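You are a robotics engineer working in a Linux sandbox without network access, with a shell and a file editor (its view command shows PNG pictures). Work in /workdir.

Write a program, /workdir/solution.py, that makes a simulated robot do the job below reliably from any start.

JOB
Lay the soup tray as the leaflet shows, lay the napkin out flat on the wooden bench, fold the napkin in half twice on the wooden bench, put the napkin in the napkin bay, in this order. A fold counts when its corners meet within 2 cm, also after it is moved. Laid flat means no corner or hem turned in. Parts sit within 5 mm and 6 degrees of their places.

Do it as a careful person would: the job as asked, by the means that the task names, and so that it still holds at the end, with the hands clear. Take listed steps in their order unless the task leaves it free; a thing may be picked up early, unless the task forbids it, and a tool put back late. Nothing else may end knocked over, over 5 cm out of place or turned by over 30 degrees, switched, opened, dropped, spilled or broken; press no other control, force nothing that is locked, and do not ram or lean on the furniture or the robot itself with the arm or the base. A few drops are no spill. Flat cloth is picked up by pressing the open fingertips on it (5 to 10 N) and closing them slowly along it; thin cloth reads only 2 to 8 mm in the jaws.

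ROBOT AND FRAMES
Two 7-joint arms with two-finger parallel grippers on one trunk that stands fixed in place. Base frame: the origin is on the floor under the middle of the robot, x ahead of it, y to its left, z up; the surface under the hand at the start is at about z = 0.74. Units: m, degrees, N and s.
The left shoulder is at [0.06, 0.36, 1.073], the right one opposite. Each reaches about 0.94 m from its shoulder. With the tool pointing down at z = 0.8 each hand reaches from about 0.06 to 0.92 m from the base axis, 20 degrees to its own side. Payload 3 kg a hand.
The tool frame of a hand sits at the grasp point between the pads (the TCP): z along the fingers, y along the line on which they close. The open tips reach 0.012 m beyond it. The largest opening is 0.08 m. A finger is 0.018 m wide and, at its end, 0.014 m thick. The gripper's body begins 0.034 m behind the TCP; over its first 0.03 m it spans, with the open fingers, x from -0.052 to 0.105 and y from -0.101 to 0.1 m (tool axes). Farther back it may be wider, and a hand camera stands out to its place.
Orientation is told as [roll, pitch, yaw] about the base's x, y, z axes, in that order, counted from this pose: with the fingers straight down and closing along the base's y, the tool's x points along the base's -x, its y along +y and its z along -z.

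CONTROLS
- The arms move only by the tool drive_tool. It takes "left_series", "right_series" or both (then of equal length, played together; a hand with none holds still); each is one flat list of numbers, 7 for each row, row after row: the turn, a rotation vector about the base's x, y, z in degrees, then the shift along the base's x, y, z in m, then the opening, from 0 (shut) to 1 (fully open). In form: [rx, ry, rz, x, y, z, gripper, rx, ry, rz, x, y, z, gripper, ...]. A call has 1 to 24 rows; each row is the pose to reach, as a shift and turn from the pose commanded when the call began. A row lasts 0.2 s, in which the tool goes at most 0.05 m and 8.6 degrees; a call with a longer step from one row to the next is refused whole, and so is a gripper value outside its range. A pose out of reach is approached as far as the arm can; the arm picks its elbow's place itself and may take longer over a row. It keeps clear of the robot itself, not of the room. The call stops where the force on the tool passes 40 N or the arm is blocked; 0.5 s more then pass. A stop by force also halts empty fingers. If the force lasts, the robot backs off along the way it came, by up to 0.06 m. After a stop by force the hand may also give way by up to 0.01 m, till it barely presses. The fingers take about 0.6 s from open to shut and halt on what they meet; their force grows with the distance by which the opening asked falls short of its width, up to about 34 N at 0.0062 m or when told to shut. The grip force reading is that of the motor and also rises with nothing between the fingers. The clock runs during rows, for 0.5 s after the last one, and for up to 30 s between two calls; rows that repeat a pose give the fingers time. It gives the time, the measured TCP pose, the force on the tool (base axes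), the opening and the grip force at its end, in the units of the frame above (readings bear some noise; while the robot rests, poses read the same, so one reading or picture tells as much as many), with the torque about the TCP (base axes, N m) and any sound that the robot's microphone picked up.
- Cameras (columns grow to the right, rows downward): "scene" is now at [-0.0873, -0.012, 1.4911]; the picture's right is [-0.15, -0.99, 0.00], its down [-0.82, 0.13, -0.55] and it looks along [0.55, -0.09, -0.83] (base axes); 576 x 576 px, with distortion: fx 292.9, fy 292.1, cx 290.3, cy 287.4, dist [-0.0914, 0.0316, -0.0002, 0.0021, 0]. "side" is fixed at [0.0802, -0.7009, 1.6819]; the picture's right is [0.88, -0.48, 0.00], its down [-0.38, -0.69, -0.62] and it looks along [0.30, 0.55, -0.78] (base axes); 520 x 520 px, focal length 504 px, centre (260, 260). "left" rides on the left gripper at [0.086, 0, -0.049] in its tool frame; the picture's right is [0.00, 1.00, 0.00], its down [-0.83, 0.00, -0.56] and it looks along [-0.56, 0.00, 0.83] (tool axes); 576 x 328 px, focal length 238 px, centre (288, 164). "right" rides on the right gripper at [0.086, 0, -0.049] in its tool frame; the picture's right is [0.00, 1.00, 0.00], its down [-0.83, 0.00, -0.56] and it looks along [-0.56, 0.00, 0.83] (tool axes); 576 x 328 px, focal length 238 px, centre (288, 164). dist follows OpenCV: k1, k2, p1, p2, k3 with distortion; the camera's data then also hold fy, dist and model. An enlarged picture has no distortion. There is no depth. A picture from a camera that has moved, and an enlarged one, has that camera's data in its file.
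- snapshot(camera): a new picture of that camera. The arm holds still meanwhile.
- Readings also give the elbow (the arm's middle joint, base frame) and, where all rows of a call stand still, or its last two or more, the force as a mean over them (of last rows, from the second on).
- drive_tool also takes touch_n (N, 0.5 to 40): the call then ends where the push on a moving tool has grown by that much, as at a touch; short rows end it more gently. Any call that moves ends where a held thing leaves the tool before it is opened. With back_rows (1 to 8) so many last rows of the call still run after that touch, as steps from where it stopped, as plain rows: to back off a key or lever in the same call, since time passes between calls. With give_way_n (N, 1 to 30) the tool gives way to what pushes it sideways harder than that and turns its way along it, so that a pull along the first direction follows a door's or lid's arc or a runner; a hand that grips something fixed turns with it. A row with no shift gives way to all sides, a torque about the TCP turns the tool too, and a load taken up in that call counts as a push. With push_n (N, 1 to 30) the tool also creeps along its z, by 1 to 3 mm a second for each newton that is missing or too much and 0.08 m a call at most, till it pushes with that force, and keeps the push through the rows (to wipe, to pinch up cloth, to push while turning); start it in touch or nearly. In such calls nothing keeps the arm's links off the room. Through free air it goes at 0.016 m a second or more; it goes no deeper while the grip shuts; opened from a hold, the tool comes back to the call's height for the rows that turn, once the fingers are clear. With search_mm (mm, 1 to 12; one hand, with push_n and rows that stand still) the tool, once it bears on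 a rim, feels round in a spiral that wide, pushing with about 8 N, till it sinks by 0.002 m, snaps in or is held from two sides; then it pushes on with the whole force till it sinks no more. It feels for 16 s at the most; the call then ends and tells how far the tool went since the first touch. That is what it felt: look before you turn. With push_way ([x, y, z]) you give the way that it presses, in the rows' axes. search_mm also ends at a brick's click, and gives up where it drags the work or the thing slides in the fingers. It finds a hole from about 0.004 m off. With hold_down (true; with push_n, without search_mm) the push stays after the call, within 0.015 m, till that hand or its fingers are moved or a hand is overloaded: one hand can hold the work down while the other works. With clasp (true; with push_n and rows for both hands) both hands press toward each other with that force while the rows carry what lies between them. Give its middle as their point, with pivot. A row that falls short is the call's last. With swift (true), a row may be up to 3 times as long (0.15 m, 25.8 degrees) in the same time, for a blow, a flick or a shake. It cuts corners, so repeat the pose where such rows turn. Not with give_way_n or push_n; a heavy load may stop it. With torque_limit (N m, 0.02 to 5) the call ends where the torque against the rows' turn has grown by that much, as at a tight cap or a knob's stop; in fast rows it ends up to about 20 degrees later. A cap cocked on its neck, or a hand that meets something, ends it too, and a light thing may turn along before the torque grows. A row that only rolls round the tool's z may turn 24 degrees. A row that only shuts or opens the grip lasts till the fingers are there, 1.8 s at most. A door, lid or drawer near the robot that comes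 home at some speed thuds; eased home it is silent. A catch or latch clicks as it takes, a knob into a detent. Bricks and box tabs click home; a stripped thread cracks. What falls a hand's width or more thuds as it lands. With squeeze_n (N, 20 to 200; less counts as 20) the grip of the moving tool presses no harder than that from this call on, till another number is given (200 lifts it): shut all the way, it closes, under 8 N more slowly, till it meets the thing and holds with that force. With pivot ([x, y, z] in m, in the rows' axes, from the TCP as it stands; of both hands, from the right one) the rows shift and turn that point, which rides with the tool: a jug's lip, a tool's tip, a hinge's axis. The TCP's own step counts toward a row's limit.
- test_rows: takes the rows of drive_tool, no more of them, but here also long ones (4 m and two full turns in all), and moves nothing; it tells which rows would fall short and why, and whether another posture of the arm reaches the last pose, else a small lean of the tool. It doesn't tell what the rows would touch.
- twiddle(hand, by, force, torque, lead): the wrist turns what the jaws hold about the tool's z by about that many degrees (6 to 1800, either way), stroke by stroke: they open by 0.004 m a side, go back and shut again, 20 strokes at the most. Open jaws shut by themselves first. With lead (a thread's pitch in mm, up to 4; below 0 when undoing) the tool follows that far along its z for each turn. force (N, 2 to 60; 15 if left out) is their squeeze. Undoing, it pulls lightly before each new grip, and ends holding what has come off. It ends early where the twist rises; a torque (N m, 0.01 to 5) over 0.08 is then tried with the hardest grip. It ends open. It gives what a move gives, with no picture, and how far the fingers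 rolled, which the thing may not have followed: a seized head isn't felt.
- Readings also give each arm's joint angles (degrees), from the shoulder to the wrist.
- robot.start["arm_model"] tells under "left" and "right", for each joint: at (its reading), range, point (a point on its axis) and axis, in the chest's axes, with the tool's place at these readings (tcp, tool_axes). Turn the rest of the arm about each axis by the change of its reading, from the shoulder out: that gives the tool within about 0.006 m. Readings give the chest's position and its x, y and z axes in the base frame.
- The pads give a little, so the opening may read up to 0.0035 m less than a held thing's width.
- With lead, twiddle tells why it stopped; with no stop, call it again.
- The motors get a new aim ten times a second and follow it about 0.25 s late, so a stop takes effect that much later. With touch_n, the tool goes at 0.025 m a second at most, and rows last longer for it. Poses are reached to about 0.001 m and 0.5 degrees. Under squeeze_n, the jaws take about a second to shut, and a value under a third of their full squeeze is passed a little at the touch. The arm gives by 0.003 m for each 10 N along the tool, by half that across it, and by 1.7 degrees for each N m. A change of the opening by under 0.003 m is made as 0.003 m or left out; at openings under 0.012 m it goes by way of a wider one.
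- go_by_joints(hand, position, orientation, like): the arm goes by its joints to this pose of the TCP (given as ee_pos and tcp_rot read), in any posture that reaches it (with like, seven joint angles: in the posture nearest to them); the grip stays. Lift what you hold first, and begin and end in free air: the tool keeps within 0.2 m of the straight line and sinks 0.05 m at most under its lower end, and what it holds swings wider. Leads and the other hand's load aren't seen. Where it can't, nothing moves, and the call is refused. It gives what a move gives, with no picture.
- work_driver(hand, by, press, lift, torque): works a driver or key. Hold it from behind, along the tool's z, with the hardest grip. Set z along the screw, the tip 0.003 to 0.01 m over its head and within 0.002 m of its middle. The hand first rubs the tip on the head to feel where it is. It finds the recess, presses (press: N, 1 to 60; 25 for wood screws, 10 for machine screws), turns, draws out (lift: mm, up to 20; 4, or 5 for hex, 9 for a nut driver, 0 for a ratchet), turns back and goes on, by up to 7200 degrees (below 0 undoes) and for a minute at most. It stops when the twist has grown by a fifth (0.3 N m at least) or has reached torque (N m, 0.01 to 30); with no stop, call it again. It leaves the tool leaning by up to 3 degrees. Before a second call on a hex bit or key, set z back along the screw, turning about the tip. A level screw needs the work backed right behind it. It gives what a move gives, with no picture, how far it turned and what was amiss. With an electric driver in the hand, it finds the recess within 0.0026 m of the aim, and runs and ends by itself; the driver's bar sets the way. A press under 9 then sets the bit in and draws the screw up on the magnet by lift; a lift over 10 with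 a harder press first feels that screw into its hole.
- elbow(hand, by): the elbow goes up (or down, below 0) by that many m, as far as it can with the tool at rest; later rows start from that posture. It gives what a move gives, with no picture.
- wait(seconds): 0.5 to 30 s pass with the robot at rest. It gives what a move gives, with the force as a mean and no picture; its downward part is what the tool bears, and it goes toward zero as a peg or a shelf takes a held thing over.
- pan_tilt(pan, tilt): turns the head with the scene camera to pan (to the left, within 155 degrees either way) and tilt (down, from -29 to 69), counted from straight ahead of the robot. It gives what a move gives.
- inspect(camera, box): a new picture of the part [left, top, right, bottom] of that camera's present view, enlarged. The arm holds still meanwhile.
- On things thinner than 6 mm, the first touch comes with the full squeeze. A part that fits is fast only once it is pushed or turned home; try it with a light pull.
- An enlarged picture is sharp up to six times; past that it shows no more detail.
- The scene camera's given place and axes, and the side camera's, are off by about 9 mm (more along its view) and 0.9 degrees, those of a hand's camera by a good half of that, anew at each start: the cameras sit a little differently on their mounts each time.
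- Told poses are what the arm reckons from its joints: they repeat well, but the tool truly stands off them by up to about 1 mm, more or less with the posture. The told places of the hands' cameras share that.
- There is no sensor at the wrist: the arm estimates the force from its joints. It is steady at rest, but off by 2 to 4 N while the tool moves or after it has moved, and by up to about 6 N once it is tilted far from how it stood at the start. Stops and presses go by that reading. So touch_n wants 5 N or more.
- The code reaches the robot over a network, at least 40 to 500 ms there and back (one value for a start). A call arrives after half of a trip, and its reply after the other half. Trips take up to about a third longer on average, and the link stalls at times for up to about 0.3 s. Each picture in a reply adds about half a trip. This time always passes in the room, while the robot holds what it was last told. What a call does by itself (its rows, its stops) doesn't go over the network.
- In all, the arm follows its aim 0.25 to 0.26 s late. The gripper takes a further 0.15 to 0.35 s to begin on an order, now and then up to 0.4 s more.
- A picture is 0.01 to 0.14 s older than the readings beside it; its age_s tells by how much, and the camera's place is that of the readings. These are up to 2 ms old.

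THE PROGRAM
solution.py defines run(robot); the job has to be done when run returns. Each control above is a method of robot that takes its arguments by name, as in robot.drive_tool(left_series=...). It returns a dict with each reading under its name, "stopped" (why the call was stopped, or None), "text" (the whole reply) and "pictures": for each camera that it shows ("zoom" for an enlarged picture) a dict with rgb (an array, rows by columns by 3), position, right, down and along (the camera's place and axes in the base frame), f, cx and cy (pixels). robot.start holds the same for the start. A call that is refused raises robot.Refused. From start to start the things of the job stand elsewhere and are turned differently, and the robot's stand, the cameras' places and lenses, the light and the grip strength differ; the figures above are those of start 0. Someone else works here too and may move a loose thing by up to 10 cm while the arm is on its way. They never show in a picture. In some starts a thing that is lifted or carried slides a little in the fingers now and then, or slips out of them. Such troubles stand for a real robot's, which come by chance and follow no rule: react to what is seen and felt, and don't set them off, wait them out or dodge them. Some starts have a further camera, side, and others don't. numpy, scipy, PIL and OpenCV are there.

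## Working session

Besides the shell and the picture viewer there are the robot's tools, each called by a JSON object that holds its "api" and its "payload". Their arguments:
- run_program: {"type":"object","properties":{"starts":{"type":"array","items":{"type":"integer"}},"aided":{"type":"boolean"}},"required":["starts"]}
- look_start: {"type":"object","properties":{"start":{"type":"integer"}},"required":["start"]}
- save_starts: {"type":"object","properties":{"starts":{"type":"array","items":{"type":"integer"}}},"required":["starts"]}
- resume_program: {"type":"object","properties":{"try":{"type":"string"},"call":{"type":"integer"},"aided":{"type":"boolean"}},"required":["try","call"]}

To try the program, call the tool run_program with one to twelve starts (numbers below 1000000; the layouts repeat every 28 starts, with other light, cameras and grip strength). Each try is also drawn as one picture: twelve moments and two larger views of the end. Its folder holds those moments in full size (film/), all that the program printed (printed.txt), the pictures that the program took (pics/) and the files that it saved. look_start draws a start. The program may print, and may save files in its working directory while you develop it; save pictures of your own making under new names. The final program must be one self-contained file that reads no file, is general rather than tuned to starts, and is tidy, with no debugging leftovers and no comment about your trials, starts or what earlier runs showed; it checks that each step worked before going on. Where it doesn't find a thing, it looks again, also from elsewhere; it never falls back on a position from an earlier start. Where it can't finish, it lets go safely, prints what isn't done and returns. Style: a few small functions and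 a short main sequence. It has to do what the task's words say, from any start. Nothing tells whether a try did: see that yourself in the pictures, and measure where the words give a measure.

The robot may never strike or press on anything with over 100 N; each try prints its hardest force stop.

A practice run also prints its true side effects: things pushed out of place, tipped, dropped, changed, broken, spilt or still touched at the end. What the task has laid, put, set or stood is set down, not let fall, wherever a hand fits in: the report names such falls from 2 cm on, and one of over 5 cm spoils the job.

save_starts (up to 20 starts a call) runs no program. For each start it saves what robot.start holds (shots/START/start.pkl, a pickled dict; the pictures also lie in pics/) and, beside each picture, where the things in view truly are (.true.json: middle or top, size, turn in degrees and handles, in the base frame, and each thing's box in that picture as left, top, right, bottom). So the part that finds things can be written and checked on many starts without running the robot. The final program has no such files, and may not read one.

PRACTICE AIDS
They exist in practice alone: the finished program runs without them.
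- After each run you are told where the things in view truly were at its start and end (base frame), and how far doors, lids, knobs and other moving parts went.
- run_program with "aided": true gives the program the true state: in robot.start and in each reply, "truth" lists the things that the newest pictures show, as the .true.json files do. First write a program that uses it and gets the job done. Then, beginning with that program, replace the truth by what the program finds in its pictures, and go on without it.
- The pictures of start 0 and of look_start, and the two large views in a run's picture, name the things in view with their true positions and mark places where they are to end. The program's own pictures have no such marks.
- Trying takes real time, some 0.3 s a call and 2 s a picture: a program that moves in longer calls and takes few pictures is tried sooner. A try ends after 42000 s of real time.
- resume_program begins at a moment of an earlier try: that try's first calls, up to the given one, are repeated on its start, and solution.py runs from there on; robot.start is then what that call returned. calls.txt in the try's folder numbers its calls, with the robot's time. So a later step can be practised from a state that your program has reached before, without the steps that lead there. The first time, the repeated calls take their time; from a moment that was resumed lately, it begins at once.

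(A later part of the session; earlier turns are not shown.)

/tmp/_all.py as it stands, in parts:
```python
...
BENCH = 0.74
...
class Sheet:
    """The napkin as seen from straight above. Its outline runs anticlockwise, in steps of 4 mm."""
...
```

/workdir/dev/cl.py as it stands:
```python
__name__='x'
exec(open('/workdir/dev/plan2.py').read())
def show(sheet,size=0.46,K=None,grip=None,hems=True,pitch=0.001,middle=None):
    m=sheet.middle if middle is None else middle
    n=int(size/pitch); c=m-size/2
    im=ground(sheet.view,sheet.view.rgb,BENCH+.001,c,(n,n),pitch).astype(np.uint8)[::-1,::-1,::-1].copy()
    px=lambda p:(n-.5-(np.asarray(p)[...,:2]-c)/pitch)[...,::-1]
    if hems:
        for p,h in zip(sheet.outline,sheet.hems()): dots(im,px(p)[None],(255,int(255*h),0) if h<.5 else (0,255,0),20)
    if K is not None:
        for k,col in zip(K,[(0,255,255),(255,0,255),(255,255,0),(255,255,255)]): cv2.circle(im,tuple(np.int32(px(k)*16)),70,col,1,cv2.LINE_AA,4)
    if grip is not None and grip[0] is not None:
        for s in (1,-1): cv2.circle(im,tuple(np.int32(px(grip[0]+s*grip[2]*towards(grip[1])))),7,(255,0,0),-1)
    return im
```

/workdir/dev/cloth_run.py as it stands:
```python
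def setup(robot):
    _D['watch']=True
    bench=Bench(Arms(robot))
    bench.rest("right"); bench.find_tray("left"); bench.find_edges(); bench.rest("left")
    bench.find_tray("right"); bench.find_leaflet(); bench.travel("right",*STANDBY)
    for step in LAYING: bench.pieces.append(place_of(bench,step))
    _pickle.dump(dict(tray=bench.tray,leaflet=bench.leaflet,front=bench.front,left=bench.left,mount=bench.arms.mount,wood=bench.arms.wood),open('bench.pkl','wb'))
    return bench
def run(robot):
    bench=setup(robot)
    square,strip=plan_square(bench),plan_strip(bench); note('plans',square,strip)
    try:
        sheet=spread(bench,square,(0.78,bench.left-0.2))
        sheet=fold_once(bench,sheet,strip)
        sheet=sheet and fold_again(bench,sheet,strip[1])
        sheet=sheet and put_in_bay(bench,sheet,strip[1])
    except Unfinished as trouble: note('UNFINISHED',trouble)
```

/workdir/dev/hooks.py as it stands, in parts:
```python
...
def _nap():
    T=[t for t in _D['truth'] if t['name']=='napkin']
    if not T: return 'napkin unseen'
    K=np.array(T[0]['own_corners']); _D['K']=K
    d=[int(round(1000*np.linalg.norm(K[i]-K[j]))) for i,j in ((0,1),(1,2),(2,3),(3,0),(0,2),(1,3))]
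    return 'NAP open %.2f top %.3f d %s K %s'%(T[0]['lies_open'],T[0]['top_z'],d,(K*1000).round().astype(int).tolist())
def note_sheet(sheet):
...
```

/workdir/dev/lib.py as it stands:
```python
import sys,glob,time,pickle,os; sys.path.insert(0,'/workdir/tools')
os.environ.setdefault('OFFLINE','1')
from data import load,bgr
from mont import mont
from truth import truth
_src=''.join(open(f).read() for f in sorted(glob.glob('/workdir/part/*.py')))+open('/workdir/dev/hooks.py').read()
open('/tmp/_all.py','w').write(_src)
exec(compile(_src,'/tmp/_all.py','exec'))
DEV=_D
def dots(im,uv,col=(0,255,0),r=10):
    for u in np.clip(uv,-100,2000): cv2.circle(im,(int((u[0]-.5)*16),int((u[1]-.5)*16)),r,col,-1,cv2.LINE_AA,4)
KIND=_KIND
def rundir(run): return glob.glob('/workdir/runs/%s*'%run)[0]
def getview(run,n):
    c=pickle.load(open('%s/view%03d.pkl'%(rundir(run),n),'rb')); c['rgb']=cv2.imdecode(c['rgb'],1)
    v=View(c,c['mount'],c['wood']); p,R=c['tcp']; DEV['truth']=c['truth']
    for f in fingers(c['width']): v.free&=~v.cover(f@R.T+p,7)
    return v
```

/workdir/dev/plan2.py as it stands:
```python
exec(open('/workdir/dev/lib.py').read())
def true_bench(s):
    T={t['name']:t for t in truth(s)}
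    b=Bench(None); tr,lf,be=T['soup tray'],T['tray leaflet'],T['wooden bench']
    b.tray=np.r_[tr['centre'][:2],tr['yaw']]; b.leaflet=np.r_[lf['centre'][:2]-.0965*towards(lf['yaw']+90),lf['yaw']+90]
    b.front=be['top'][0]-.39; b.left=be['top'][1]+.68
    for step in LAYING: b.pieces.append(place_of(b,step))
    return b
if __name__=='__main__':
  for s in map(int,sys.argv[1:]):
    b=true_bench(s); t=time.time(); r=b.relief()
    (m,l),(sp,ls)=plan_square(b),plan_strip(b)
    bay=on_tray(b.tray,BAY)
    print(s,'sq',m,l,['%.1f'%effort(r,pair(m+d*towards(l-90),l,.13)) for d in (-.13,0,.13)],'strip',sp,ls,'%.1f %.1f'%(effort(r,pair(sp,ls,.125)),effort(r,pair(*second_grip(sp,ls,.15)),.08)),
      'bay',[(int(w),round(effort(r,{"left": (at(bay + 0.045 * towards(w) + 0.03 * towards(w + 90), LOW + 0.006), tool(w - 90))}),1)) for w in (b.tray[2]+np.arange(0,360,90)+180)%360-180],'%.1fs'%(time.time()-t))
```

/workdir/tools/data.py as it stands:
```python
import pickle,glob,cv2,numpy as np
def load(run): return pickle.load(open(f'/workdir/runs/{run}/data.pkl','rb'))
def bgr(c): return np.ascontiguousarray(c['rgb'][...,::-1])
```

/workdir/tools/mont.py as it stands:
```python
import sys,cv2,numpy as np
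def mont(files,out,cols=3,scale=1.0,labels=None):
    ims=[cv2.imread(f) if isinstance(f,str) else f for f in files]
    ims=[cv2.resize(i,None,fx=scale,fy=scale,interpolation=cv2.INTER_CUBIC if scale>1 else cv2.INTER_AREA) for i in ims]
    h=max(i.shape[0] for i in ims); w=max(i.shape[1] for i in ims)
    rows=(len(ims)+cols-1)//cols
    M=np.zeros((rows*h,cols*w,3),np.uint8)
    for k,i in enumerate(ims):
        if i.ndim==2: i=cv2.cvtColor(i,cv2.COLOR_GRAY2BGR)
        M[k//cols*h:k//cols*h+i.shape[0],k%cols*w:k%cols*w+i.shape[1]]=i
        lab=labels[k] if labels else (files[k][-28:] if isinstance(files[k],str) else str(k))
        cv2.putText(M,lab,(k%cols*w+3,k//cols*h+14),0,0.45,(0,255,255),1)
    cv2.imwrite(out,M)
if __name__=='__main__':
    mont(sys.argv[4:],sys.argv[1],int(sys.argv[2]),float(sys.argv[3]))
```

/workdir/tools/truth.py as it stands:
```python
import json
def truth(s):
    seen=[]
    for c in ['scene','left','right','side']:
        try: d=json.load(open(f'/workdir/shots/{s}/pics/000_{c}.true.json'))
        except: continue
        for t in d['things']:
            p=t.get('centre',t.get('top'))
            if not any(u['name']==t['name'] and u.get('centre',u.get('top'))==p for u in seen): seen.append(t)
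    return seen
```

```bash
cd /workdir; cat > dev/sheets.py <<'E'
"""sheets.py scale run... : every top view of the napkin with the grip chosen"""
exec(open('/workdir/dev/cl.py').read())
import re,ast
def sheets(run):
    out=[]
    for line in open(rundir(run)+'/log.txt'):
        m=re.match(r' sheet v(\d+) share (\S+) whole (\d) \[(\S+) (\S+)\] (.*)',line)
        if m:
            K=np.array(ast.literal_eval(m[6].split(' K ')[1]))/1000 if ' K ' in m[6] else None
            out.append(dict(n=int(m[1]),share=float(m[2]),mid=np.array([float(m[4]),float(m[5])]),K=K,grip=None,txt=''))
        m=re.match(r'(grip|fold \d) \(\[(\S+) (\S+)\] (\S+) (\S+)\) (.*)',line)
        if m: out[-1]['grip']=(np.array([float(m[2]),float(m[3])]),float(m[4]),float(m[5])); out[-1]['txt']=m[6][:10]
    return out
if len(sys.argv)>2:
    ims=[];labs=[]
    for run in sys.argv[2:]:
        for d in sheets(run):
            if d['share']<0.06: continue
            sh=Sheet(getview(run,d['n']),d['mid'],BENCH+.001)
            ims.append(cv2.resize(show(sh,0.48,d['K'],d['grip']),(int(sys.argv[1]),)*2,interpolation=cv2.INTER_AREA)); labs.append('%s v%d %.2f %s'%(run.split('start')[1],d['n'],d['share'],d['txt']))
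    mont(ims,'/workdir/view/a.png',max(1,1800//int(sys.argv[1])),1,labs)
E
python dev/sheets.py 225 044_start0 044_start1/ 044_start3 2>&1 | tail -3; for s in 0 1 3 6 11 13; do echo == $s; grep -h -E "edges|plans|UNFIN|^tray|  tray|stopped|refused" runs/044_start$s/log.txt | grep -v "left the tool" | cut -c1-330; tail -3 runs/044_start$s/printed.txt; done
```

```text
    for line in open(rundir(run)+'/log.txt'):
                ~~~~^^^^^^^^^^^^^^^^^^^^^^^^
NotADirectoryError: [Errno 20] Not a directory: '/workdir/runs/044_start1/log.txt/log.txt'
== 0
tray searched [0.4269 -0.1118 180.1] 0.8596
  tray [0.4367 -0.1121 180] q 0.88 [-0.29 0.28 0.05 -4.58 6.16 6.8] ((0.437 -0.112 0.751) 179)
edges 0.23 0.6319
tray searched [0.4341 -0.1091 179.5] 0.9297
  tray [0.4375 -0.1135 179.5] q 0.89 [-0.03 -0.32 -0.04 -1.68 3.13 0.21] ((0.437 -0.112 0.751) 179)
plans ([0.45 0.3919] 72) ([0.47 0.1719] 12)
repose refused right [0.3591 0.3404 0.913]
  go t=402.6 r=1605 stopped in row 10 (left hand): the arm was blocked (arm near the other arm); the commanded pose is now the measured one  (l [0.548 0.3829 0.9323] [-0.1 -15 -160.9] err 18.4 [0.7 -0.5 -1.6] 0.002 19) (r [0.3269 0.3077 0.934] [0.1 -15.1 19.3] err 11.3 [0 -1.2 -1.3] 0.0019 29.5)
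  go t=470.8 r=1905 stopped in row 7 (left hand): the force on the tool passed its limit at 61 N (the readings are from after the stop); the commanded pose is now the measured one {'push_n': 15} (l [0.5263 0.2942 0.7547] [0.1 0.2 -78.4] err 8.5 [1.9 -0.7 3.1] 0.0683 0)
  go t=471.5 r=1909 stopped in row 1 (left hand): the force on the tool passed its limit at 48 N (the readings are from after the stop); the commanded pose is now the measured one {'push_n': 15} (l [0.5262 0.294 0.7543] [-0.2 0.2 -78.4] err 27.3 [0.2 0.4 2.9] 0.068 0)
== 1
tray searched [0.4285 -0.1552 181.7] 0.7766
  tray [0.4355 -0.1537 181.5] q 0.87 [-0.24 -0.24 0.05 -0.92 2.78 12.2] ((0.436 -0.153 0.751) -178)
edges 0.232 0.5683
tray searched [0.4436 -0.1471 181.6] 0.8552
  tray [0.4348 -0.1535 181.5] q 0.86 [0.46 -0.12 0.21 -3.15 -4.04 -6.14] ((0.436 -0.153 0.751) -178)
plans ([0.452 0.3483] 72) ([0.452 0.1283] 12)
repose refused right [0.2948 0.3739 0.98]
repose refused right [0.2948 0.3739 0.98]
UNFINISHED the right arm cannot get to [0.29 0.37 0.91]
== 3
tray searched [0.4906 -0.0667 272.7] 0.9087
  tray [0.4924 -0.0691 273.1] q 0.89 [-0.26 -0.17 -0.38 -1.77 0.6 6.06] ((0.492 -0.069 0.751) -87)
edges 0.28 0.6429
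tray searched [0.4952 -0.0679 273.1] 0.9505
  tray [0.4922 -0.0687 273.6] q 0.92 [0.53 0.26 -0.39 -2.96 0.73 -4.67] ((0.492 -0.069 0.751) -87)
plans ([0.52 0.3829] 66) ([0.5 0.2029] 12)
  go t=532.7 r=2323 stopped in row 4 (left hand): the arm was blocked (arm near the other arm); the commanded pose is now the measured one  (l [0.498 0.3313 0.8199] [-0.5 -15.2 -50.4] err 57.8 [0.2 2.4 -2.6] 0.0303 0.1) (r [0.5851 0.2199 0.8149] [-1.2 -15.3 129.3] err 52.7 [-0.8 0.4 -3.8] 0.0303 0.3)
UNFINISHED the napkin could not be laid flat
== 6
tray searched [0.4528 -0.0772 263.1] 0.9384
  tray [0.454 -0.0762 263.3] q 0.91 [0.38 0.46 -0.17 -3.38 4.62 2.95] ((0.454 -0.077 0.751) -97)
edges 0.23 0.5938
tray searched [0.4562 -0.0752 263.4] 0.8846
  tray [0.4546 -0.076 263] q 0.86 [-0.06 -0.57 0.32 5.12 -2.88 -4.75] ((0.454 -0.077 0.751) -97)
plans ([0.45 0.3738] 72) ([0.47 0.1938] 12)
  go t=157.3 r=545 stopped in row 10 (left hand): the force on the tool passed its limit at 52 N (the readings are from after the stop); the commanded pose is now the measured one {'push_n': 6} (l [0.3818 0.4248 0.7564] [0.2 -14.8 -47.6] err 7 [0 0.1 -0.5] 0.0136 0) (r [0.5052 0.2907 0.7564] [-0.4 -14.8 132.6] err 7.2 [-1.6 -1.3
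  go t=191.3 r=643 stopped in row 12 (left hand): the force on the tool passed its limit at 52 N (the readings are from after the stop); the commanded pose is now the measured one {'push_n': 6} (l [0.3825 0.4212 0.7556] [-0.2 -14.9 -45.9] err 7.2 [-0.1 -1.6 1.8] 0.0088 0) (r [0.5153 0.2843 0.7557] [-0.5 -15.1 134.4] err 8.2 [-2.
  go t=221.2 r=717 stopped in row 8 (left hand): the force on the tool passed its limit at 46 N (the readings are from after the stop); the commanded pose is now the measured one {'push_n': 6} (l [0.3795 0.4176 0.7555] [0.1 -15.2 -46.7] err 8.5 [0.5 0 2.9] 0.0231 0.2) (r [0.4675 0.3257 0.7573] [-0.8 -14.9 133.4] err 6.9 [-1.4 -0
  go t=250.2 r=825 stopped in row 10 (left hand): the force on the tool passed its limit at 50 N (the readings are from after the stop); the commanded pose is now the measured one {'push_n': 6} (l [0.3794 0.4124 0.7554] [0.2 -14.5 -44.7] err 7.7 [-0.4 0.8 0.8] 0.0154 0) (r [0.5027 0.2927 0.7563] [-0.4 -14.8 135.5] err 6.7 [-1.6 
  go t=454.6 r=1560 stopped in row 3 (left hand): the force on the tool passed its limit at 54 N (the readings are from after the stop); the commanded pose is now the measured one  (l [0.3713 0.4111 0.757] [-3 -12.2 -42.1] err 2.4 [-0.6 -0.3 -1.4] 0.0301 0) (r [0.5172 0.2769 0.7568] [-2.7 -14.9 138.1] err 0.9 [-2.5 -1.4 1.3] 0.0
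  go t=478.4 r=1639 stopped in row 12 (left hand): the force on the tool passed its limit at 47 N (the readings are from after the stop); the commanded pose is now the measured one {'push_n': 6} (l [0.3756 0.416 0.7555] [-0.2 -14.7 -47.9] err 7.7 [-1.5 -0.1 1.3] 0.0077 0) (r [0.4973 0.2818 0.7556] [-0.3 -15.2 132.4] err 8.4 [-1.
  go t=507.8 r=1743 stopped in row 8 (left hand): the force on the tool passed its limit at 49 N (the readings are from after the stop); the commanded pose is now the measured one {'push_n': 6} (l [0.3738 0.4113 0.756] [0 -14.9 -49.2] err 7.5 [0.4 -1.2 0.2] 0.0207 0) (r [0.4526 0.3218 0.7573] [-0.6 -15 131.1] err 6.8 [-0.7 -1.9 
UNFINISHED the napkin could not be laid flat
== 11
tray searched [0.4352 0.0648 284.9] 0.8626
  tray [0.4397 0.0704 284.2] q 0.85 [0.01 -0.2 0.66 6.32 3.01 -3.68] ((0.439 0.071 0.751) -75)
edges 0.228 0.6924
tray searched [0.4472 0.0749 284.3] 0.8305
  tray [0.4387 0.0706 284.6] q 0.82 [0.85 -0.69 -0.36 0.31 -1.06 -7.01] ((0.439 0.071 0.751) -75)
plans ([0.428 0.4524] 90) ([0.448 0.3124] 0)
  go t=153.6 r=568 stopped in row 12 (right hand): the force on the tool passed its limit at 40 N (the readings are from after the stop); the commanded pose is now the measured one  (l [0.5431 0.5731 0.7668] [-0.6 -15.4 -89.9] err 20.5 [0.9 -2 -1.7] 0.0029 21.9) (r [0.5452 0.3301 0.7669] [-12.3 -29.4 94.5] err 18.5 [-0.8 1 -0.2]
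repose refused right [0.3168 0.3532 0.913]
repose refused right [0.3573 0.354 0.913]
  go t=569.1 r=2514 stopped in row 6 (left hand): the force on the tool passed its limit at 52 N (the readings are from after the stop); the commanded pose is now the measured one {'push_n': 6} (l [0.2968 0.5244 0.7561] [-0.1 -15.2 -88.5] err 7.3 [0.4 0 -1.1] 0.0299 0) (r [0.3041 0.2886 0.7562] [0.4 -15.1 91.5] err 7.4 [-0.5 0.4
  go t=604.7 r=2618 stopped in row 7 (left hand): the force on the tool passed its limit at 49 N (the readings are from after the stop); the commanded pose is now the measured one {'push_n': 6} (l [0.2971 0.5298 0.7557] [0.1 -14.7 -88.3] err 7.2 [0 -0.4 -0.4] 0.0234 0) (r [0.3021 0.3537 0.756] [0 -15 91.7] err 7.7 [-0.9 -0.2 1.3
UNFINISHED the napkin could not be laid flat
== 13
tray searched [0.4589 -0.0158 86.2] 0.8331
  tray [0.462 -0.0194 86.95] q 0.81 [0.05 -0.49 -0.74 0.5 3.87 -0.98] ((0.462 -0.02 0.751) 87)
edges 0.228 0.5946
tray searched [0.4641 -0.0217 86.67] 0.7398
  tray [0.4614 -0.0196 86.9] q 0.85 [-0.01 -0.19 -0.15 2.26 -1.66 -8.55] ((0.462 -0.02 0.751) 87)
plans ([0.448 0.3946] 84) ([0.448 0.2546] 6)
repose refused right [0.318 0.307 0.913]
  go t=309.9 r=1116 stopped in row 5 (left hand): the force on the tool passed its limit at 65 N (the readings are from after the stop); the commanded pose is now the measured one {'push_n': 15} (l [0.5178 0.3674 0.7551] [0.2 0.2 -74.9] err 9.4 [-1 -0.1 2.3] 0.0681 0)
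```

```bash
cd /workdir && sed -i "s#def rundir(run): return .*#def rundir(run): return sorted(glob.glob('/workdir/runs/%s*'%run),key=len)[0]#" dev/lib.py && python dev/sheets.py 225 044_start0 044_start13 044_start3
```

```text
(no output)
```

View /workdir/view/a.png

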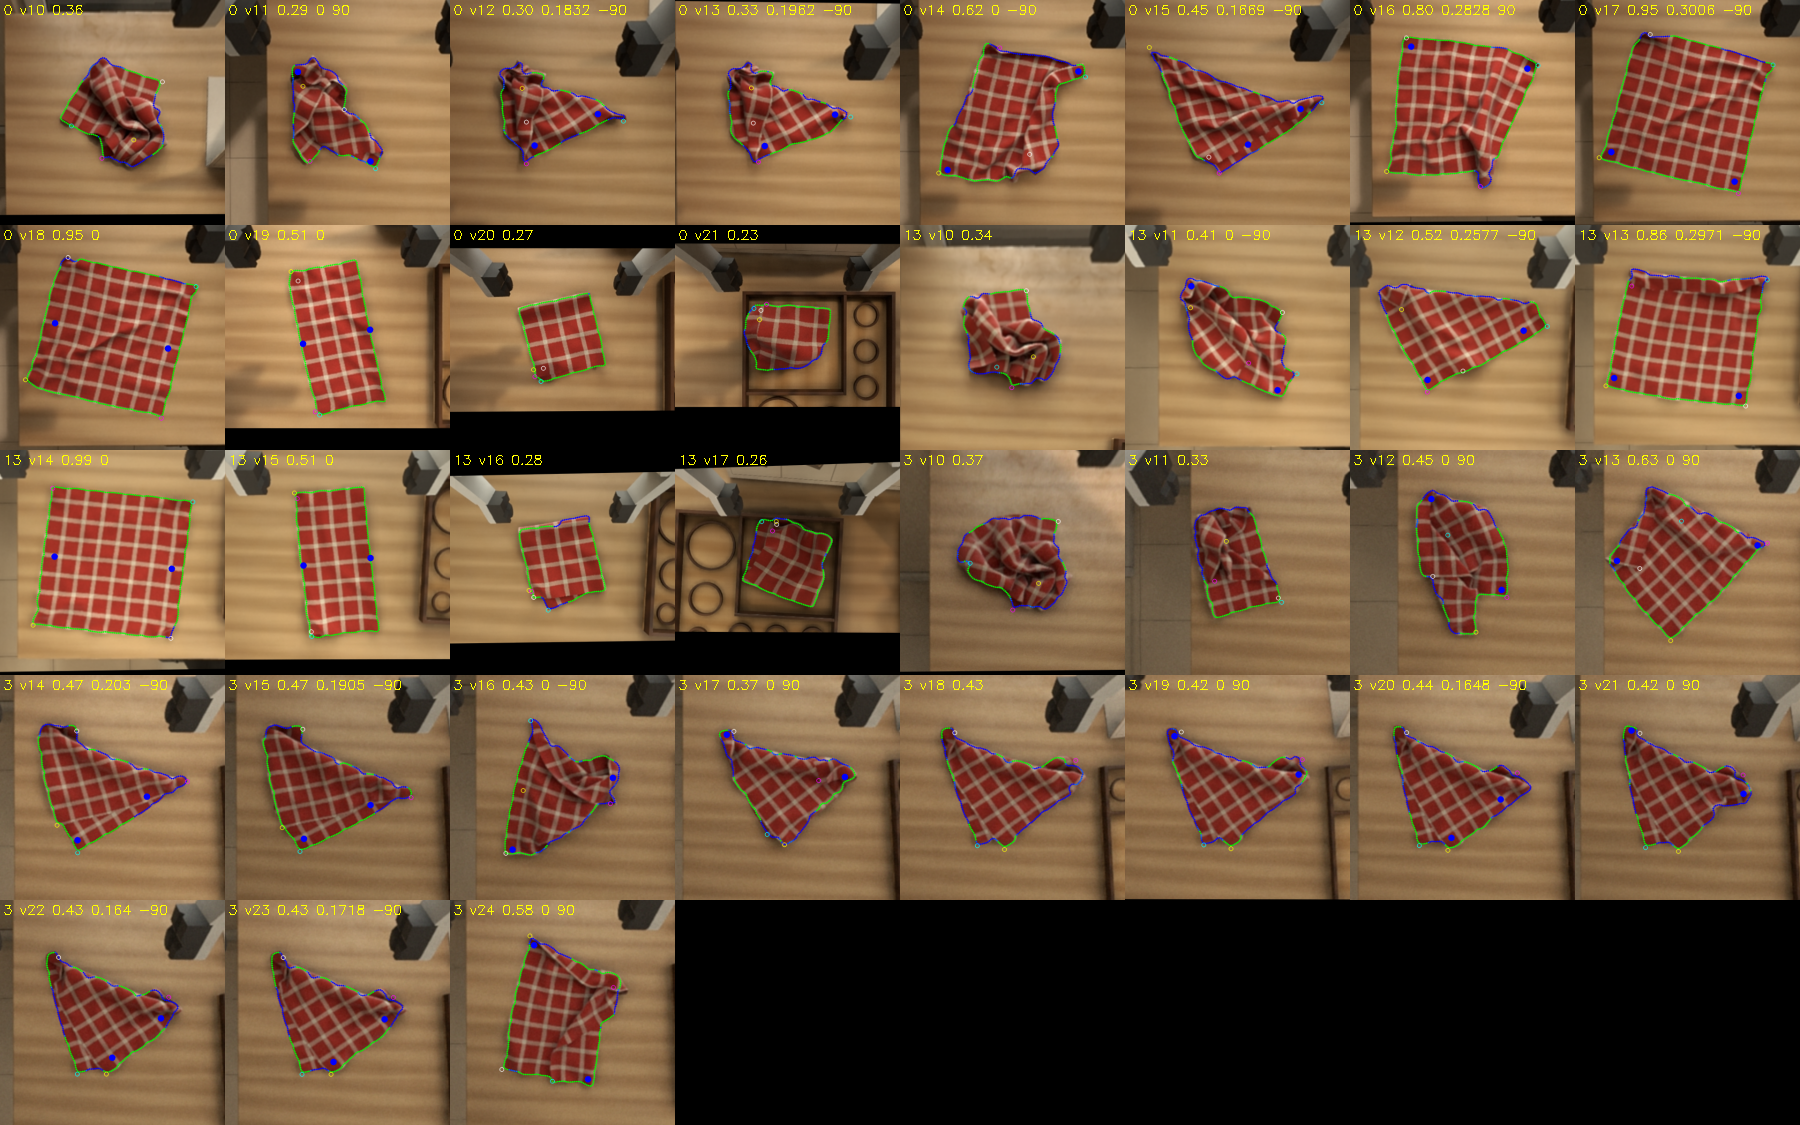

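```bash
cd /workdir && python dev/sheets.py 225 044_start6 044_start11 044_start1; for s in 0 3 6 11 13; do echo == $s; grep -h -E "^grip|^fold|pinched|scooped|  laid" runs/044_start$s/log.txt | sed -e 's/ K .*//' -e 's/NAP open//' -e 's/ top .*//' | tr '\n' ' ' | sed -e 's/grip/\ngrip/g' -e 's/fold/\nfold/g' | tr -s ' '; echo; done
```

```text
== 0

grip None 0 0 laid (0.0038 0.08) 0.28 
grip ([0.4888 0.4457] 39.05 0.1227) 0 90 pinched (0.0034 0.0023) 0.26 laid (0.0031 0.0023) 0.28 
grip ([0.5077 0.3363] 116.4 0.07562) 0.1832 -90 pinched (0 0.0023) 0.31 
grip ([0.513 0.3239] 114.2 0.0825) 0.1962 -90 pinched (0.0064 0.0025) 0.31 laid (0.0018 0.0026) 0.58 
grip ([0.466 0.388] 126.9 0.1745) 0 -90 pinched (0.0023 0.0023) 0.58 laid (0.0023 0.0022) 0.45 
grip ([0.4831 0.265] 123.9 0.06773) 0.1669 -90 pinched (0.0019 0.0018) 0.45 laid (0.0011 0.0018) 0.75 
grip ([0.5693 0.3796] 79.36 0.1262) 0.2828 90 pinched (0.002 0.002) 0.76 laid (0.002 0.002) 0.87 
grip ([0.3471 0.4172] 76.46 0.1353) 0.3006 -90 pinched (0.0018 0) 0.92 
fold 1 ([0.4652 0.3885] 77.29 0.1235) 0 pinched (0.0019 0.0019) 0.86 laid (0.002 0.0019) 0.48 
fold 2 ([0.4543 0.2422] 101.7 0.07288) 0 pinched (0.0029 0.0028) 0.40 laid (0.0028 0.003) 0.22 scooped (0.0023 0.08) 0.25 laid (0.0024 0.08) 0.19 
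== 3

grip None 0 0 laid (0.002 0.0799) 0.33 
grip None 0 0 laid (0.002 0.0799) 0.43 
grip ([0.5856 0.3917] 37.62 0.1222) 0 90 pinched (0.0031 0.002) 0.37 laid (0.0027 0.002) 0.60 
grip ([0.5791 0.3602] 96.34 0.1512) 0 90 pinched (0.0027 0.002) 0.57 laid (0.0027 0.002) 0.43 
grip ([0.5232 0.3298] 122.3 0.08729) 0.203 -90 pinched (0 0.0017) 0.45 
grip ([0.5176 0.3229] 117.1 0.0795) 0.1905 -90 pinched (0.0061 0.0017) 0.45 laid (0.0017 0.0017) 0.42 
grip ([0.4983 0.3529] 125.6 0.1314) 0 -90 pinched (0.0017 0.0027) 0.40 laid (0.0017 0.0027) 0.36 
grip ([0.6445 0.3187] 70.31 0.1334) 0 90 pinched (0.0085 0.0024) 0.36 laid (0.0085 0.0024) 0.39 
grip ([0.6576 0.2907] 72.68 0.1389) 0 90 pinched (0.0024 0.0027) 0.40 laid (0.0024 0.0027) 0.40 
grip ([0.534 0.2863] 127.9 0.06691) 0.1648 -90 pinched (0 0.002) 0.41 
grip ([0.6519 0.31] 60.63 0.1368) 0 90 pinched (0.0071 0.0027) 0.41 laid (0.0071 0.0027) 0.41 
grip ([0.5413 0.2751] 129.1 0.0667) 0.164 -90 pinched (0.0303 0.0303) 0.44 
grip ([0.5362 0.2795] 129.8 0.07075) 0.1718 -90 pinched (0.002 0.0017) 0.41 laid (0.002 0.0017) 0.57 
grip ([0.5315 0.3361] 21.99 0.1544) 0 90 pinched (0.002 0.0024) 0.51 laid (0.002 0.0024) 0.32 
== 6

grip None 0 0 laid (0.0031 0.0801) 0.36 
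grip ([0.4796 0.358] 21.88 0.07483) 0.1798 90 pinched (0.002 0.002) 0.36 laid (0.002 0.0022) 0.44 
grip ([0.4437 0.3572] 132.4 0.09892) 0.2292 -90 pinched (0 0.0018) 0.45 
grip ([0.4489 0.3518] 133.9 0.1033) 0.2346 -90 pinched (0 0.0026) 0.45 
grip ([0.4226 0.3713] 133.3 0.07166) 0.1741 -90 pinched (0 0.0062) 0.43 
grip ([0.4413 0.3515] 135.4 0.09383) 0.2186 -90 pinched (0 0.0024) 0.43 
grip ([0.4516 0.3456] 137.1 0.1065) 0.244 -90 pinched (0 0.0026) 0.44 
grip ([0.4432 0.3445] 134.6 0.09886) 0.2269 -90 pinched (0 0.0026) 0.43 
grip ([0.4412 0.3444] 134.4 0.09904) 0.2274 -90 pinched (0 0.0044) 0.42 
grip ([0.441 0.3466] 132.7 0.09863) 0.2264 -90 pinched (0 0.0044) 0.42 
grip ([0.4424 0.3483] 131.3 0.09421) 0.2187 -90 pinched (0 0.0031) 0.42 
grip ([0.4457 0.3434] 137.2 0.1061) 0.2429 -90 pinched (0 0.0022) 0.44 
grip ([0.4361 0.3481] 132.2 0.09864) 0.2272 -90 pinched (0 0.0031) 0.44 
grip ([0.4135 0.3657] 130.8 0.06765) 0.1657 -90 pinched (0 0.0024) 0.43 
== 11

grip None 0 0 laid (0.0021 0.0801) 0.33 
grip ([0.4665 0.4415] 58.29 0.07386) 0.1795 90 pinched (0 0.0023) 0.34 
grip ([0.4823 0.4836] 68.9 0.1262) 0 90 pinched (0.0031 0.0026) 0.31 laid (0.0029 0.0026) 0.34 
grip None 0 0 laid (0.0029 0.0302) 0.20 
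grip None 0 0 laid (0.0029 0.0302) 0.32 
grip None 0 0 laid (0.0026 0.0302) 0.31 
grip None 0 0 laid (0.0018 0.0302) 0.33 
grip ([0.4265 0.4931] 51.9 0.1335) 0 -90 pinched (0.0031 0.0018) 0.29 laid (0.0023 0.0018) 0.29 
grip None 0 0 laid (0.0029 0.0294) 0.37 
grip ([0.4606 0.493] 53.38 0.1288) 0 90 pinched (0.0026 0.0031) 0.35 laid (0.0026 0.0031) 0.38 
grip ([0.5322 0.4559] 72.35 0.1354) 0 90 pinched (0.012 0.0023) 0.39 laid (0.012 0.0023) 0.61 
grip ([0.3795 0.4262] 112.1 0.102) 0.2346 -90 pinched (0.0086 0.0021) 0.63 laid (0.0018 0.0021) 0.75 
grip ([0.3012 0.4063] 91.54 0.1259) 0.2829 -90 pinched (0 0.0021) 0.79 
grip ([0.2996 0.441] 91.75 0.09542) 0.2217 -90 pinched (0 0.0018) 0.78 
== 13

grip None 0 0 laid (0.003 0.0799) 0.40 
grip ([0.4635 0.4271] 39.54 0.1442) 0 -90 pinched (0.0033 0.0022) 0.36 laid (0.0033 0.0022) 0.45 
grip ([0.4741 0.3416] 117.3 0.115) 0.2577 -90 pinched (0.0015 0.0019) 0.49 laid (0.0015 0.0019) 0.83 
grip ([0.3562 0.4124] 81.95 0.1345) 0.2971 -90 pinched (0.0015 0.0015) 0.83 laid (0.0015 0.0015) 0.96 
fold 1 ([0.4378 0.3845] 83.99 0.126) 0 pinched (0.0019 0.0019) 0.88 laid (0.0019 0.0019) 0.47 
fold 2 ([0.4425 0.3243] 96.37 0.07204) 0 pinched (0.0026 0.003) 0.41 laid (0.0026 0.003) 0.24 scooped (0.0033 0.0799) 0.23 laid (0.0037 0.0799) 0.21 
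```

View /workdir/view/a.png

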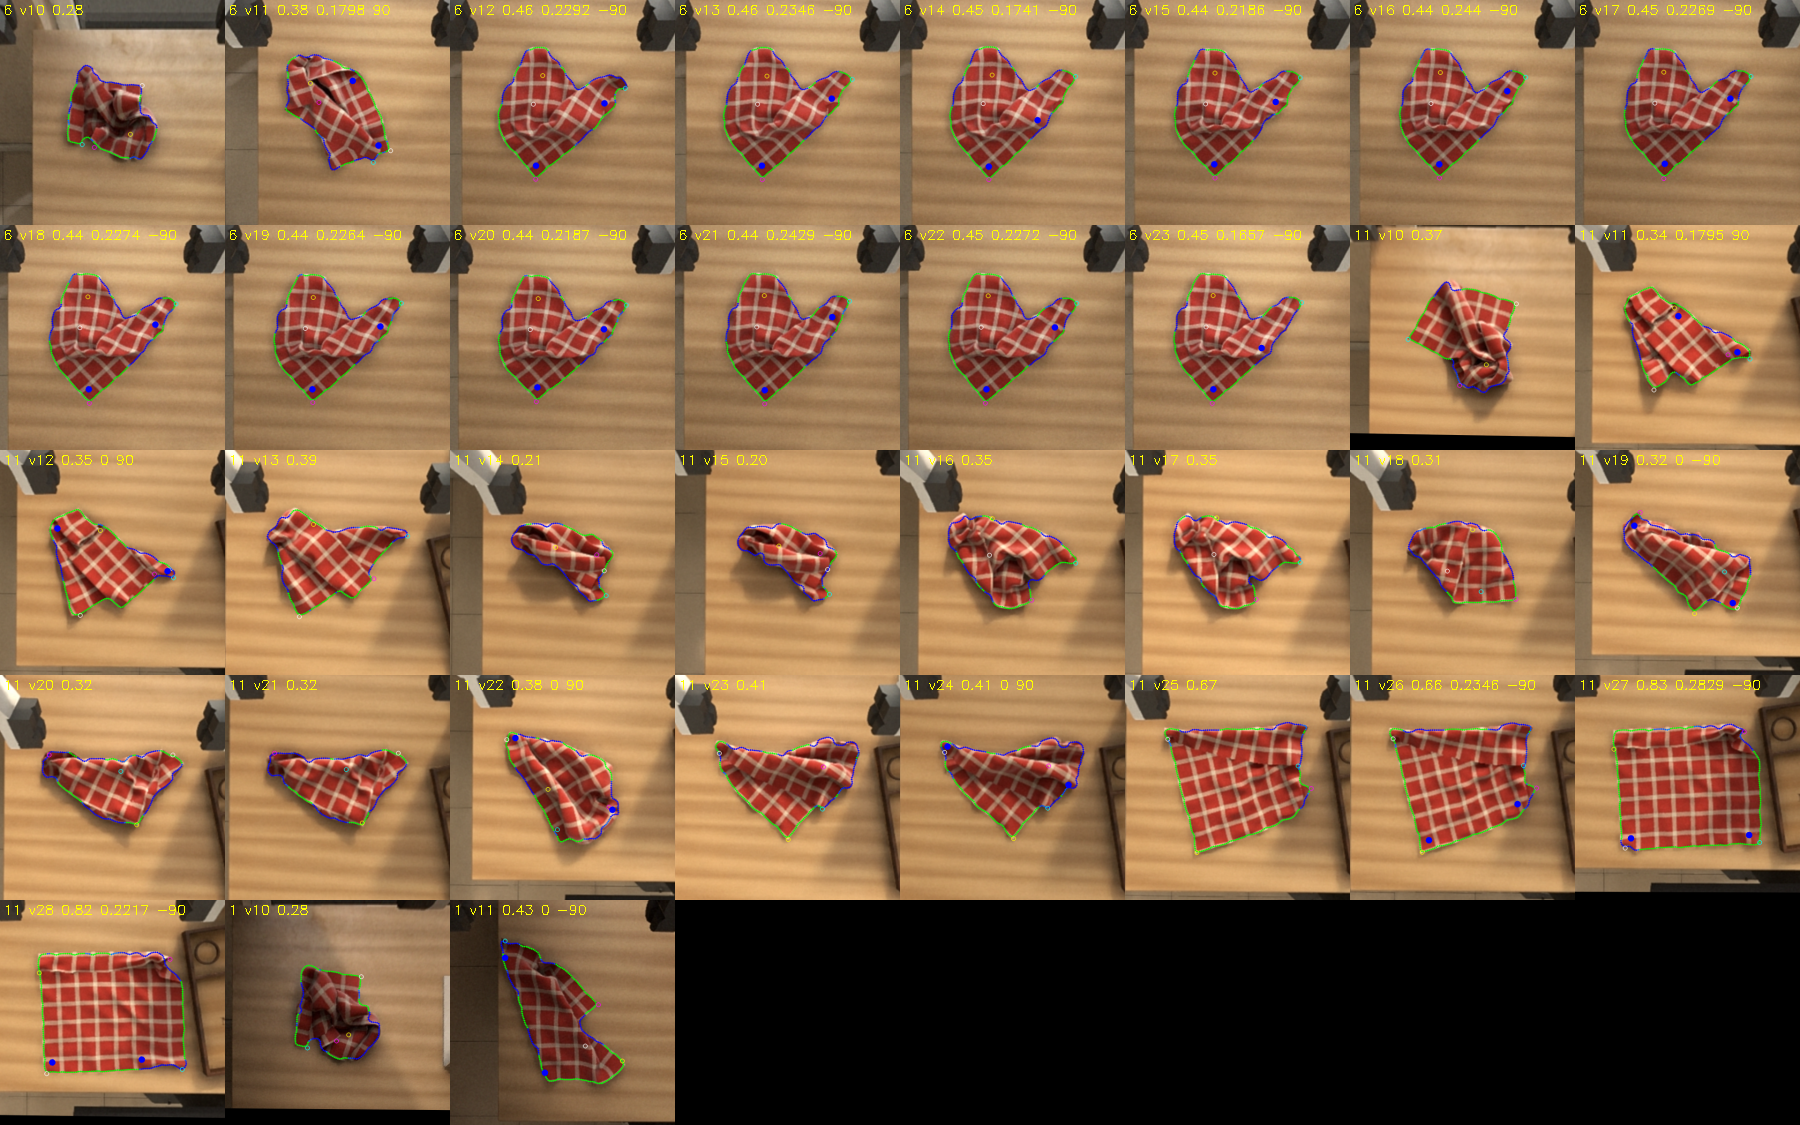

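```bash
cd /workdir && grep -n -B7 -A1 "pinched (0 " runs/044_start6/log.txt | sed -n '1,9p;41,59p' | cut -c1-300 | sed 's/the commanded pose is now the measured one//; s/(the readings are from after the stop)//'; echo; grep -B5 "pinched (0 " runs/044_start0/log.txt | cut -c1-260; grep -B8 "scooped" runs/044_start13/log.txt | cut -c1-260| sed 's/the commanded pose is now the measured one//; s/(the readings are from after the stop)//'
```

```text
82-  go t=142.1 r=509   (l [0.3472 0.4633 0.9124] [-11.1 -10.2 -45.4] err 0.7 [0.4 0 0] 0.0301 0.1)
83-repose left [0.3469 0.463 0.913] (-56.4 -25.3 34.9 165.5 37 50.2 -98.9)
84-  go t=149.8 r=519   (r [0.5405 0.2511 0.9138] [0.1 -15 132.3] err 0.9 [-0.6 -2.3 -1.7] 0.0301 0.1)
85-repose right [0.5404 0.2515 0.913] (41 52.9 12.6 63.2 5.5 63.2 -86.2)
86-  go t=153.3 r=525   (l [0.3804 0.4258 0.7632] [0.1 -14.7 -47.6] err 0.5 [-0.3 -0.4 -0.6] 0.0301 0) (r [0.5059 0.2884 0.7632] [-0.2 -14.9 132.6] err 0.8 [-2.3 -1.7 -0.8] 0.0301 0.1)
87-  go t=157.3 r=545 stopped in row 10 (left hand): the force on the tool passed its limit at 52 N ;  {'push_n': 6} (l [0.3818 0.4248 0.7564] [0.2 -14.8 -47.6] err 7 [0 0.1 -0.5] 0.0136 0) (r [0.5052 0.2907 0.7564] [-0.
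88-  go t=158.9 r=554   (l [0.3821 0.4243 0.756] [0 -14.8 -47.5] err 1.5 [0.1 0.8 -0.4] 0 17.8) (r [0.5063 0.2911 0.7569] [-0.4 -14.8 132.5] err 1.3 [-0.9 -0.9 -0.8] 0.0018 22.8)
89:  pinched (0 0.0018) NAP open 0.45 top 0.780 d [222, 286, 209, 64, 182, 161] K [[570, 416, 741], [348, 425, 741], [561, 234, 741], [509, 436, 741]]
90-  go t=160.2 r=561   (l [0.3823 0.4245 0.7577] [0 -14.8 -47.5] err 0.4 [0.1 -0.2 -1.2] 0.0299 0) (r [0.5058 0.2913 0.7585] [-4.3 -15.5 133.6] err 0.7 [-2.1 -2.3 -1.3] 0.0297 0)
150-  go t=274.1 r=891   (l [0.3778 0.4146 0.7631] [-0.3 -14.9 -42.8] err 0.3 [-0.7 0.6 -1.8] 0.0299 0.1) (r [0.526 0.2763 0.7631] [-0.1 -15.2 137.3] err 0.8 [-1.2 -1.9 -1.7] 0.0299 0.2)
151-  go t=279.6 r=923 stopped in row 12 (right hand): the held thing left the tool;  {'push_n': 6} (l [0.3789 0.4137 0.7554] [-0.3 -14.9 -42.9] err 7.8 [-1.3 -0.7 1.8] 0.0088 0) (r [0.5244 0.2798 0.7559] [-0.4 -15.2 137.5] err 8.2 [-1.9 -3.1 1.3] 0.0088 0)
152-  go t=280.7 r=930   (l [0.3787 0.4135 0.7565] [-0.4 -14.9 -42.8] err 0.3 [-0.9 0.1 -1.3] 0 18.1) (r [0.5243 0.2798 0.7569] [-0.4 -15.2 137.5] err 0.1 [-1.2 -2.5 0.4] 0.0026 2.4)
153-  go t=281.9 r=938   (l [0.3787 0.4135 0.7565] [-0.4 -14.9 -42.8] err 0 [-0.9 0.1 -1.1] 0 18.1) (r [0.5243 0.2798 0.7571] [-0.4 -15.2 137.5] err 0.2 [-1.2 -2.7 0.4] 0.0026 3.2)
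154-  go t=283.1 r=944   (l [0.3787 0.4135 0.7565] [-0.4 -14.9 -42.8] err 0 [-1 0.1 -1] 0 18.3) (r [0.5243 0.2798 0.757] [-0.4 -15.2 137.5] err 0.1 [-1.4 -2.7 0.5] 0.0026 2.8)
155-  go t=284.3 r=950   (l [0.3787 0.4135 0.7565] [-0.4 -14.9 -42.8] err 0 [-0.8 0.1 -1] 0 17.8) (r [0.5243 0.2798 0.757] [-0.4 -15.2 137.5] err 0 [-1.2 -2.6 0.5] 0.0026 2.5)
156-  go t=285.5 r=955   (l [0.3787 0.4135 0.7565] [-0.4 -14.9 -42.8] err 0 [-1 0.1 -1.1] 0 17.5) (r [0.5243 0.2798 0.757] [-0.4 -15.2 137.5] err 0 [-1.3 -2.6 0.4] 0.0026 2.2)
157:  pinched (0 0.0026) NAP open 0.44 top 0.778 d [227, 275, 208, 69, 185, 162] K [[570, 417, 741], [343, 417, 741], [547, 233, 744], [504, 436, 741]]
158-  go t=286.8 r=964   (l [0.379 0.4136 0.7586] [-1.9 -13.9 -42.5] err 0.3 [-0.5 0.4 -0.2] 0.0295 0) (r [0.524 0.2793 0.7588] [-6.5 -16 139.1] err 0.6 [-1.9 -3 -1.1] 0.0299 0.1)
--
170-  go t=310.5 r=1008   (l [0.378 0.4101 0.7638] [-0.3 -15 -45.4] err 1.2 [-0.7 0.9 -1.5] 0.0301 0) (r [0.5087 0.2782 0.7628] [0.2 -15.1 134.6] err 0.2 [-2 -1.6 -0.6] 0.0299 0)
171-  go t=315.7 r=1041  {'push_n': 6} (l [0.3792 0.4084 0.7552] [-0.3 -14.9 -45.3] err 8.8 [-1.6 -0.9 14.5] 0.0077 0) (r [0.5071 0.2818 0.7556] [0 -15.3 134.3] err 8.2 [-2.8 1.2 3.4] 0.0042 6)
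172-  go t=317.0 r=1051   (l [0.3791 0.4084 0.7554] [-0.2 -14.9 -45.3] err 0.8 [-0.8 0.1 0.2] 0 5) (r [0.5069 0.2817 0.7555] [-0.2 -15.2 134.8] err 1.1 [-0.4 -0.2 5.1] 0.0026 19.3)
173-  go t=318.2 r=1057   (l [0.3791 0.4084 0.7555] [-0.2 -14.9 -45.3] err 0.1 [-1 0.1 -0.2] 0 5.2) (r [0.507 0.2816 0.7555] [-0.2 -15.2 134.8] err 0.1 [-0.7 0.2 5.3] 0.0026 19.6)
174-  go t=319.4 r=1064   (l [0.3791 0.4084 0.7555] [-0.2 -14.9 -45.3] err 0 [-1.1 0.1 -0.5] 0 5.5) (r [0.507 0.2816 0.7555] [-0.2 -15.2 134.8] err 0 [-0.7 0.2 5.1] 0.0026 19.3)
175-  go t=320.6 r=1071   (l [0.3791 0.4084 0.7555] [-0.2 -14.9 -45.3] err 0 [-1.1 -0.1 -0.3] 0 5.2) (r [0.507 0.2816 0.7555] [-0.2 -15.2 134.8] err 0 [-0.6 0.2 5.2] 0.0026 19.5)
176-  go t=321.8 r=1078   (l [0.3791 0.4084 0.7555] [-0.2 -14.9 -45.3] err 0 [-0.9 0.1 -0.3] 0 5.8) (r [0.507 0.2816 0.7555] [-0.2 -15.2 134.8] err 0 [-0.7 0 5.2] 0.0026 19.2)
177:  pinched (0 0.0026) NAP open 0.43 top 0.779 d [227, 268, 208, 68, 191, 162] K [[570, 418, 741], [343, 414, 741], [537, 230, 751], [504, 435, 741]]
178-  go t=324.0 r=1091   (l [0.3796 0.4084 0.7578] [-1.8 -13.8 -45] err 0.6 [-1.4 0.7 -0.8] 0.0299 0) (r [0.5068 0.2811 0.757] [-3.8 -16.2 135.7] err 0.7 [-1.6 -1.4 4] 0.0304 0)

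  go t=146.3 r=571   (l [0.4781 0.3971 0.7558] [0.5 -15.2 -63.5] err 1 [1.6 -0.4 4.6] 0 7.1) (r [0.5382 0.2775 0.7549] [-0.5 -15 116.4] err 1 [-0.1 -0.5 5.1] 0.0023 30.2)
  go t=147.5 r=577   (l [0.4781 0.3971 0.7558] [0.5 -15.2 -63.5] err 0 [1.7 -0.4 4.6] 0 8) (r [0.5382 0.2775 0.7549] [-0.5 -15 116.4] err 0 [0 -0.5 5.1] 0.0023 30.6)
  go t=148.7 r=583   (l [0.4781 0.3971 0.7558] [0.5 -15.2 -63.5] err 0 [1.7 -0.4 4.5] 0 8.3) (r [0.5382 0.2775 0.7549] [-0.5 -15 116.4] err 0 [0 -0.5 5.2] 0.0023 30.7)
  go t=149.8 r=592   (l [0.4781 0.3971 0.7558] [0.5 -15.2 -63.5] err 0 [1.6 -0.4 4.7] 0 7.4) (r [0.5382 0.2775 0.7549] [-0.5 -15 116.4] err 0 [-0.1 -0.5 5] 0.0023 31)
  go t=151.0 r=600   (l [0.4781 0.3971 0.7558] [0.5 -15.2 -63.5] err 0 [1.8 -0.5 4.5] 0 7.9) (r [0.5382 0.2775 0.7549] [-0.5 -15 116.4] err 0 [0 -0.5 5] 0.0023 30.6)
  pinched (0 0.0023) NAP open 0.31 top 0.781 d [160, 212, 197, 79, 211, 86] K [[598, 430, 756], [440, 407, 766], [548, 225, 750], [521, 420, 740]]
to bay 266.9 ((86.9 24.3) (176.9 39.95) (266.9 0.3) (356.9 24.3))
  go t=302.7 r=1100   (r [0.4197 -0.5607 1.02] [0.1 -0.1 -0.1] err 0.8 [1.1 -0.8 0.5] 0.0799 0)
  go t=305.9 r=1104   (l [0.5171 0.3674 0.9142] [1.5 0.1 -74.9] err 0.4 [-0.7 -0.7 -0.1] 0.0681 0)
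repose left [0.5169 0.3678 0.9142] (-1.6 -0.5 0.6 146.2 -0.9 32.9 -75.1)
  go t=308.4 r=1108   (l [0.5168 0.367 0.7644] [1.5 0.1 -74.9] err 0.8 [0.2 0.2 -0.1] 0.0681 0)
  go t=309.9 r=1116 stopped in row 5 (left hand): the force on the tool passed its limit at 65 N ;  {'push_n': 15} (l [0.5178 0.3674 0.7551] [0.2 0.2 -74.9] err 9.4 [-1 -0.1 2.3] 0
  go t=314.5 r=1146 stopped in row 16 (left hand): the held thing left the tool;  {'push_n': 15} (l [0.4952 0.3605 0.7564] [3.9 -0.2 -74.9] err 4.1 [0.6 -0.1 2.4] 0.0111 1.4)
  go t=316.2 r=1156   (l [0.4953 0.3605 0.7569] [3.9 -0.2 -74.9] err 0.5 [0.6 0.2 0.9] 0.0033 15.2)
  scooped (0.0033 0.0799) NAP open 0.23 top 0.776 d [5, 49, 37, 27, 54, 22] K [[405, 391, 741], [404, 386, 741], [369, 351, 741], [399, 368, 753]]
```

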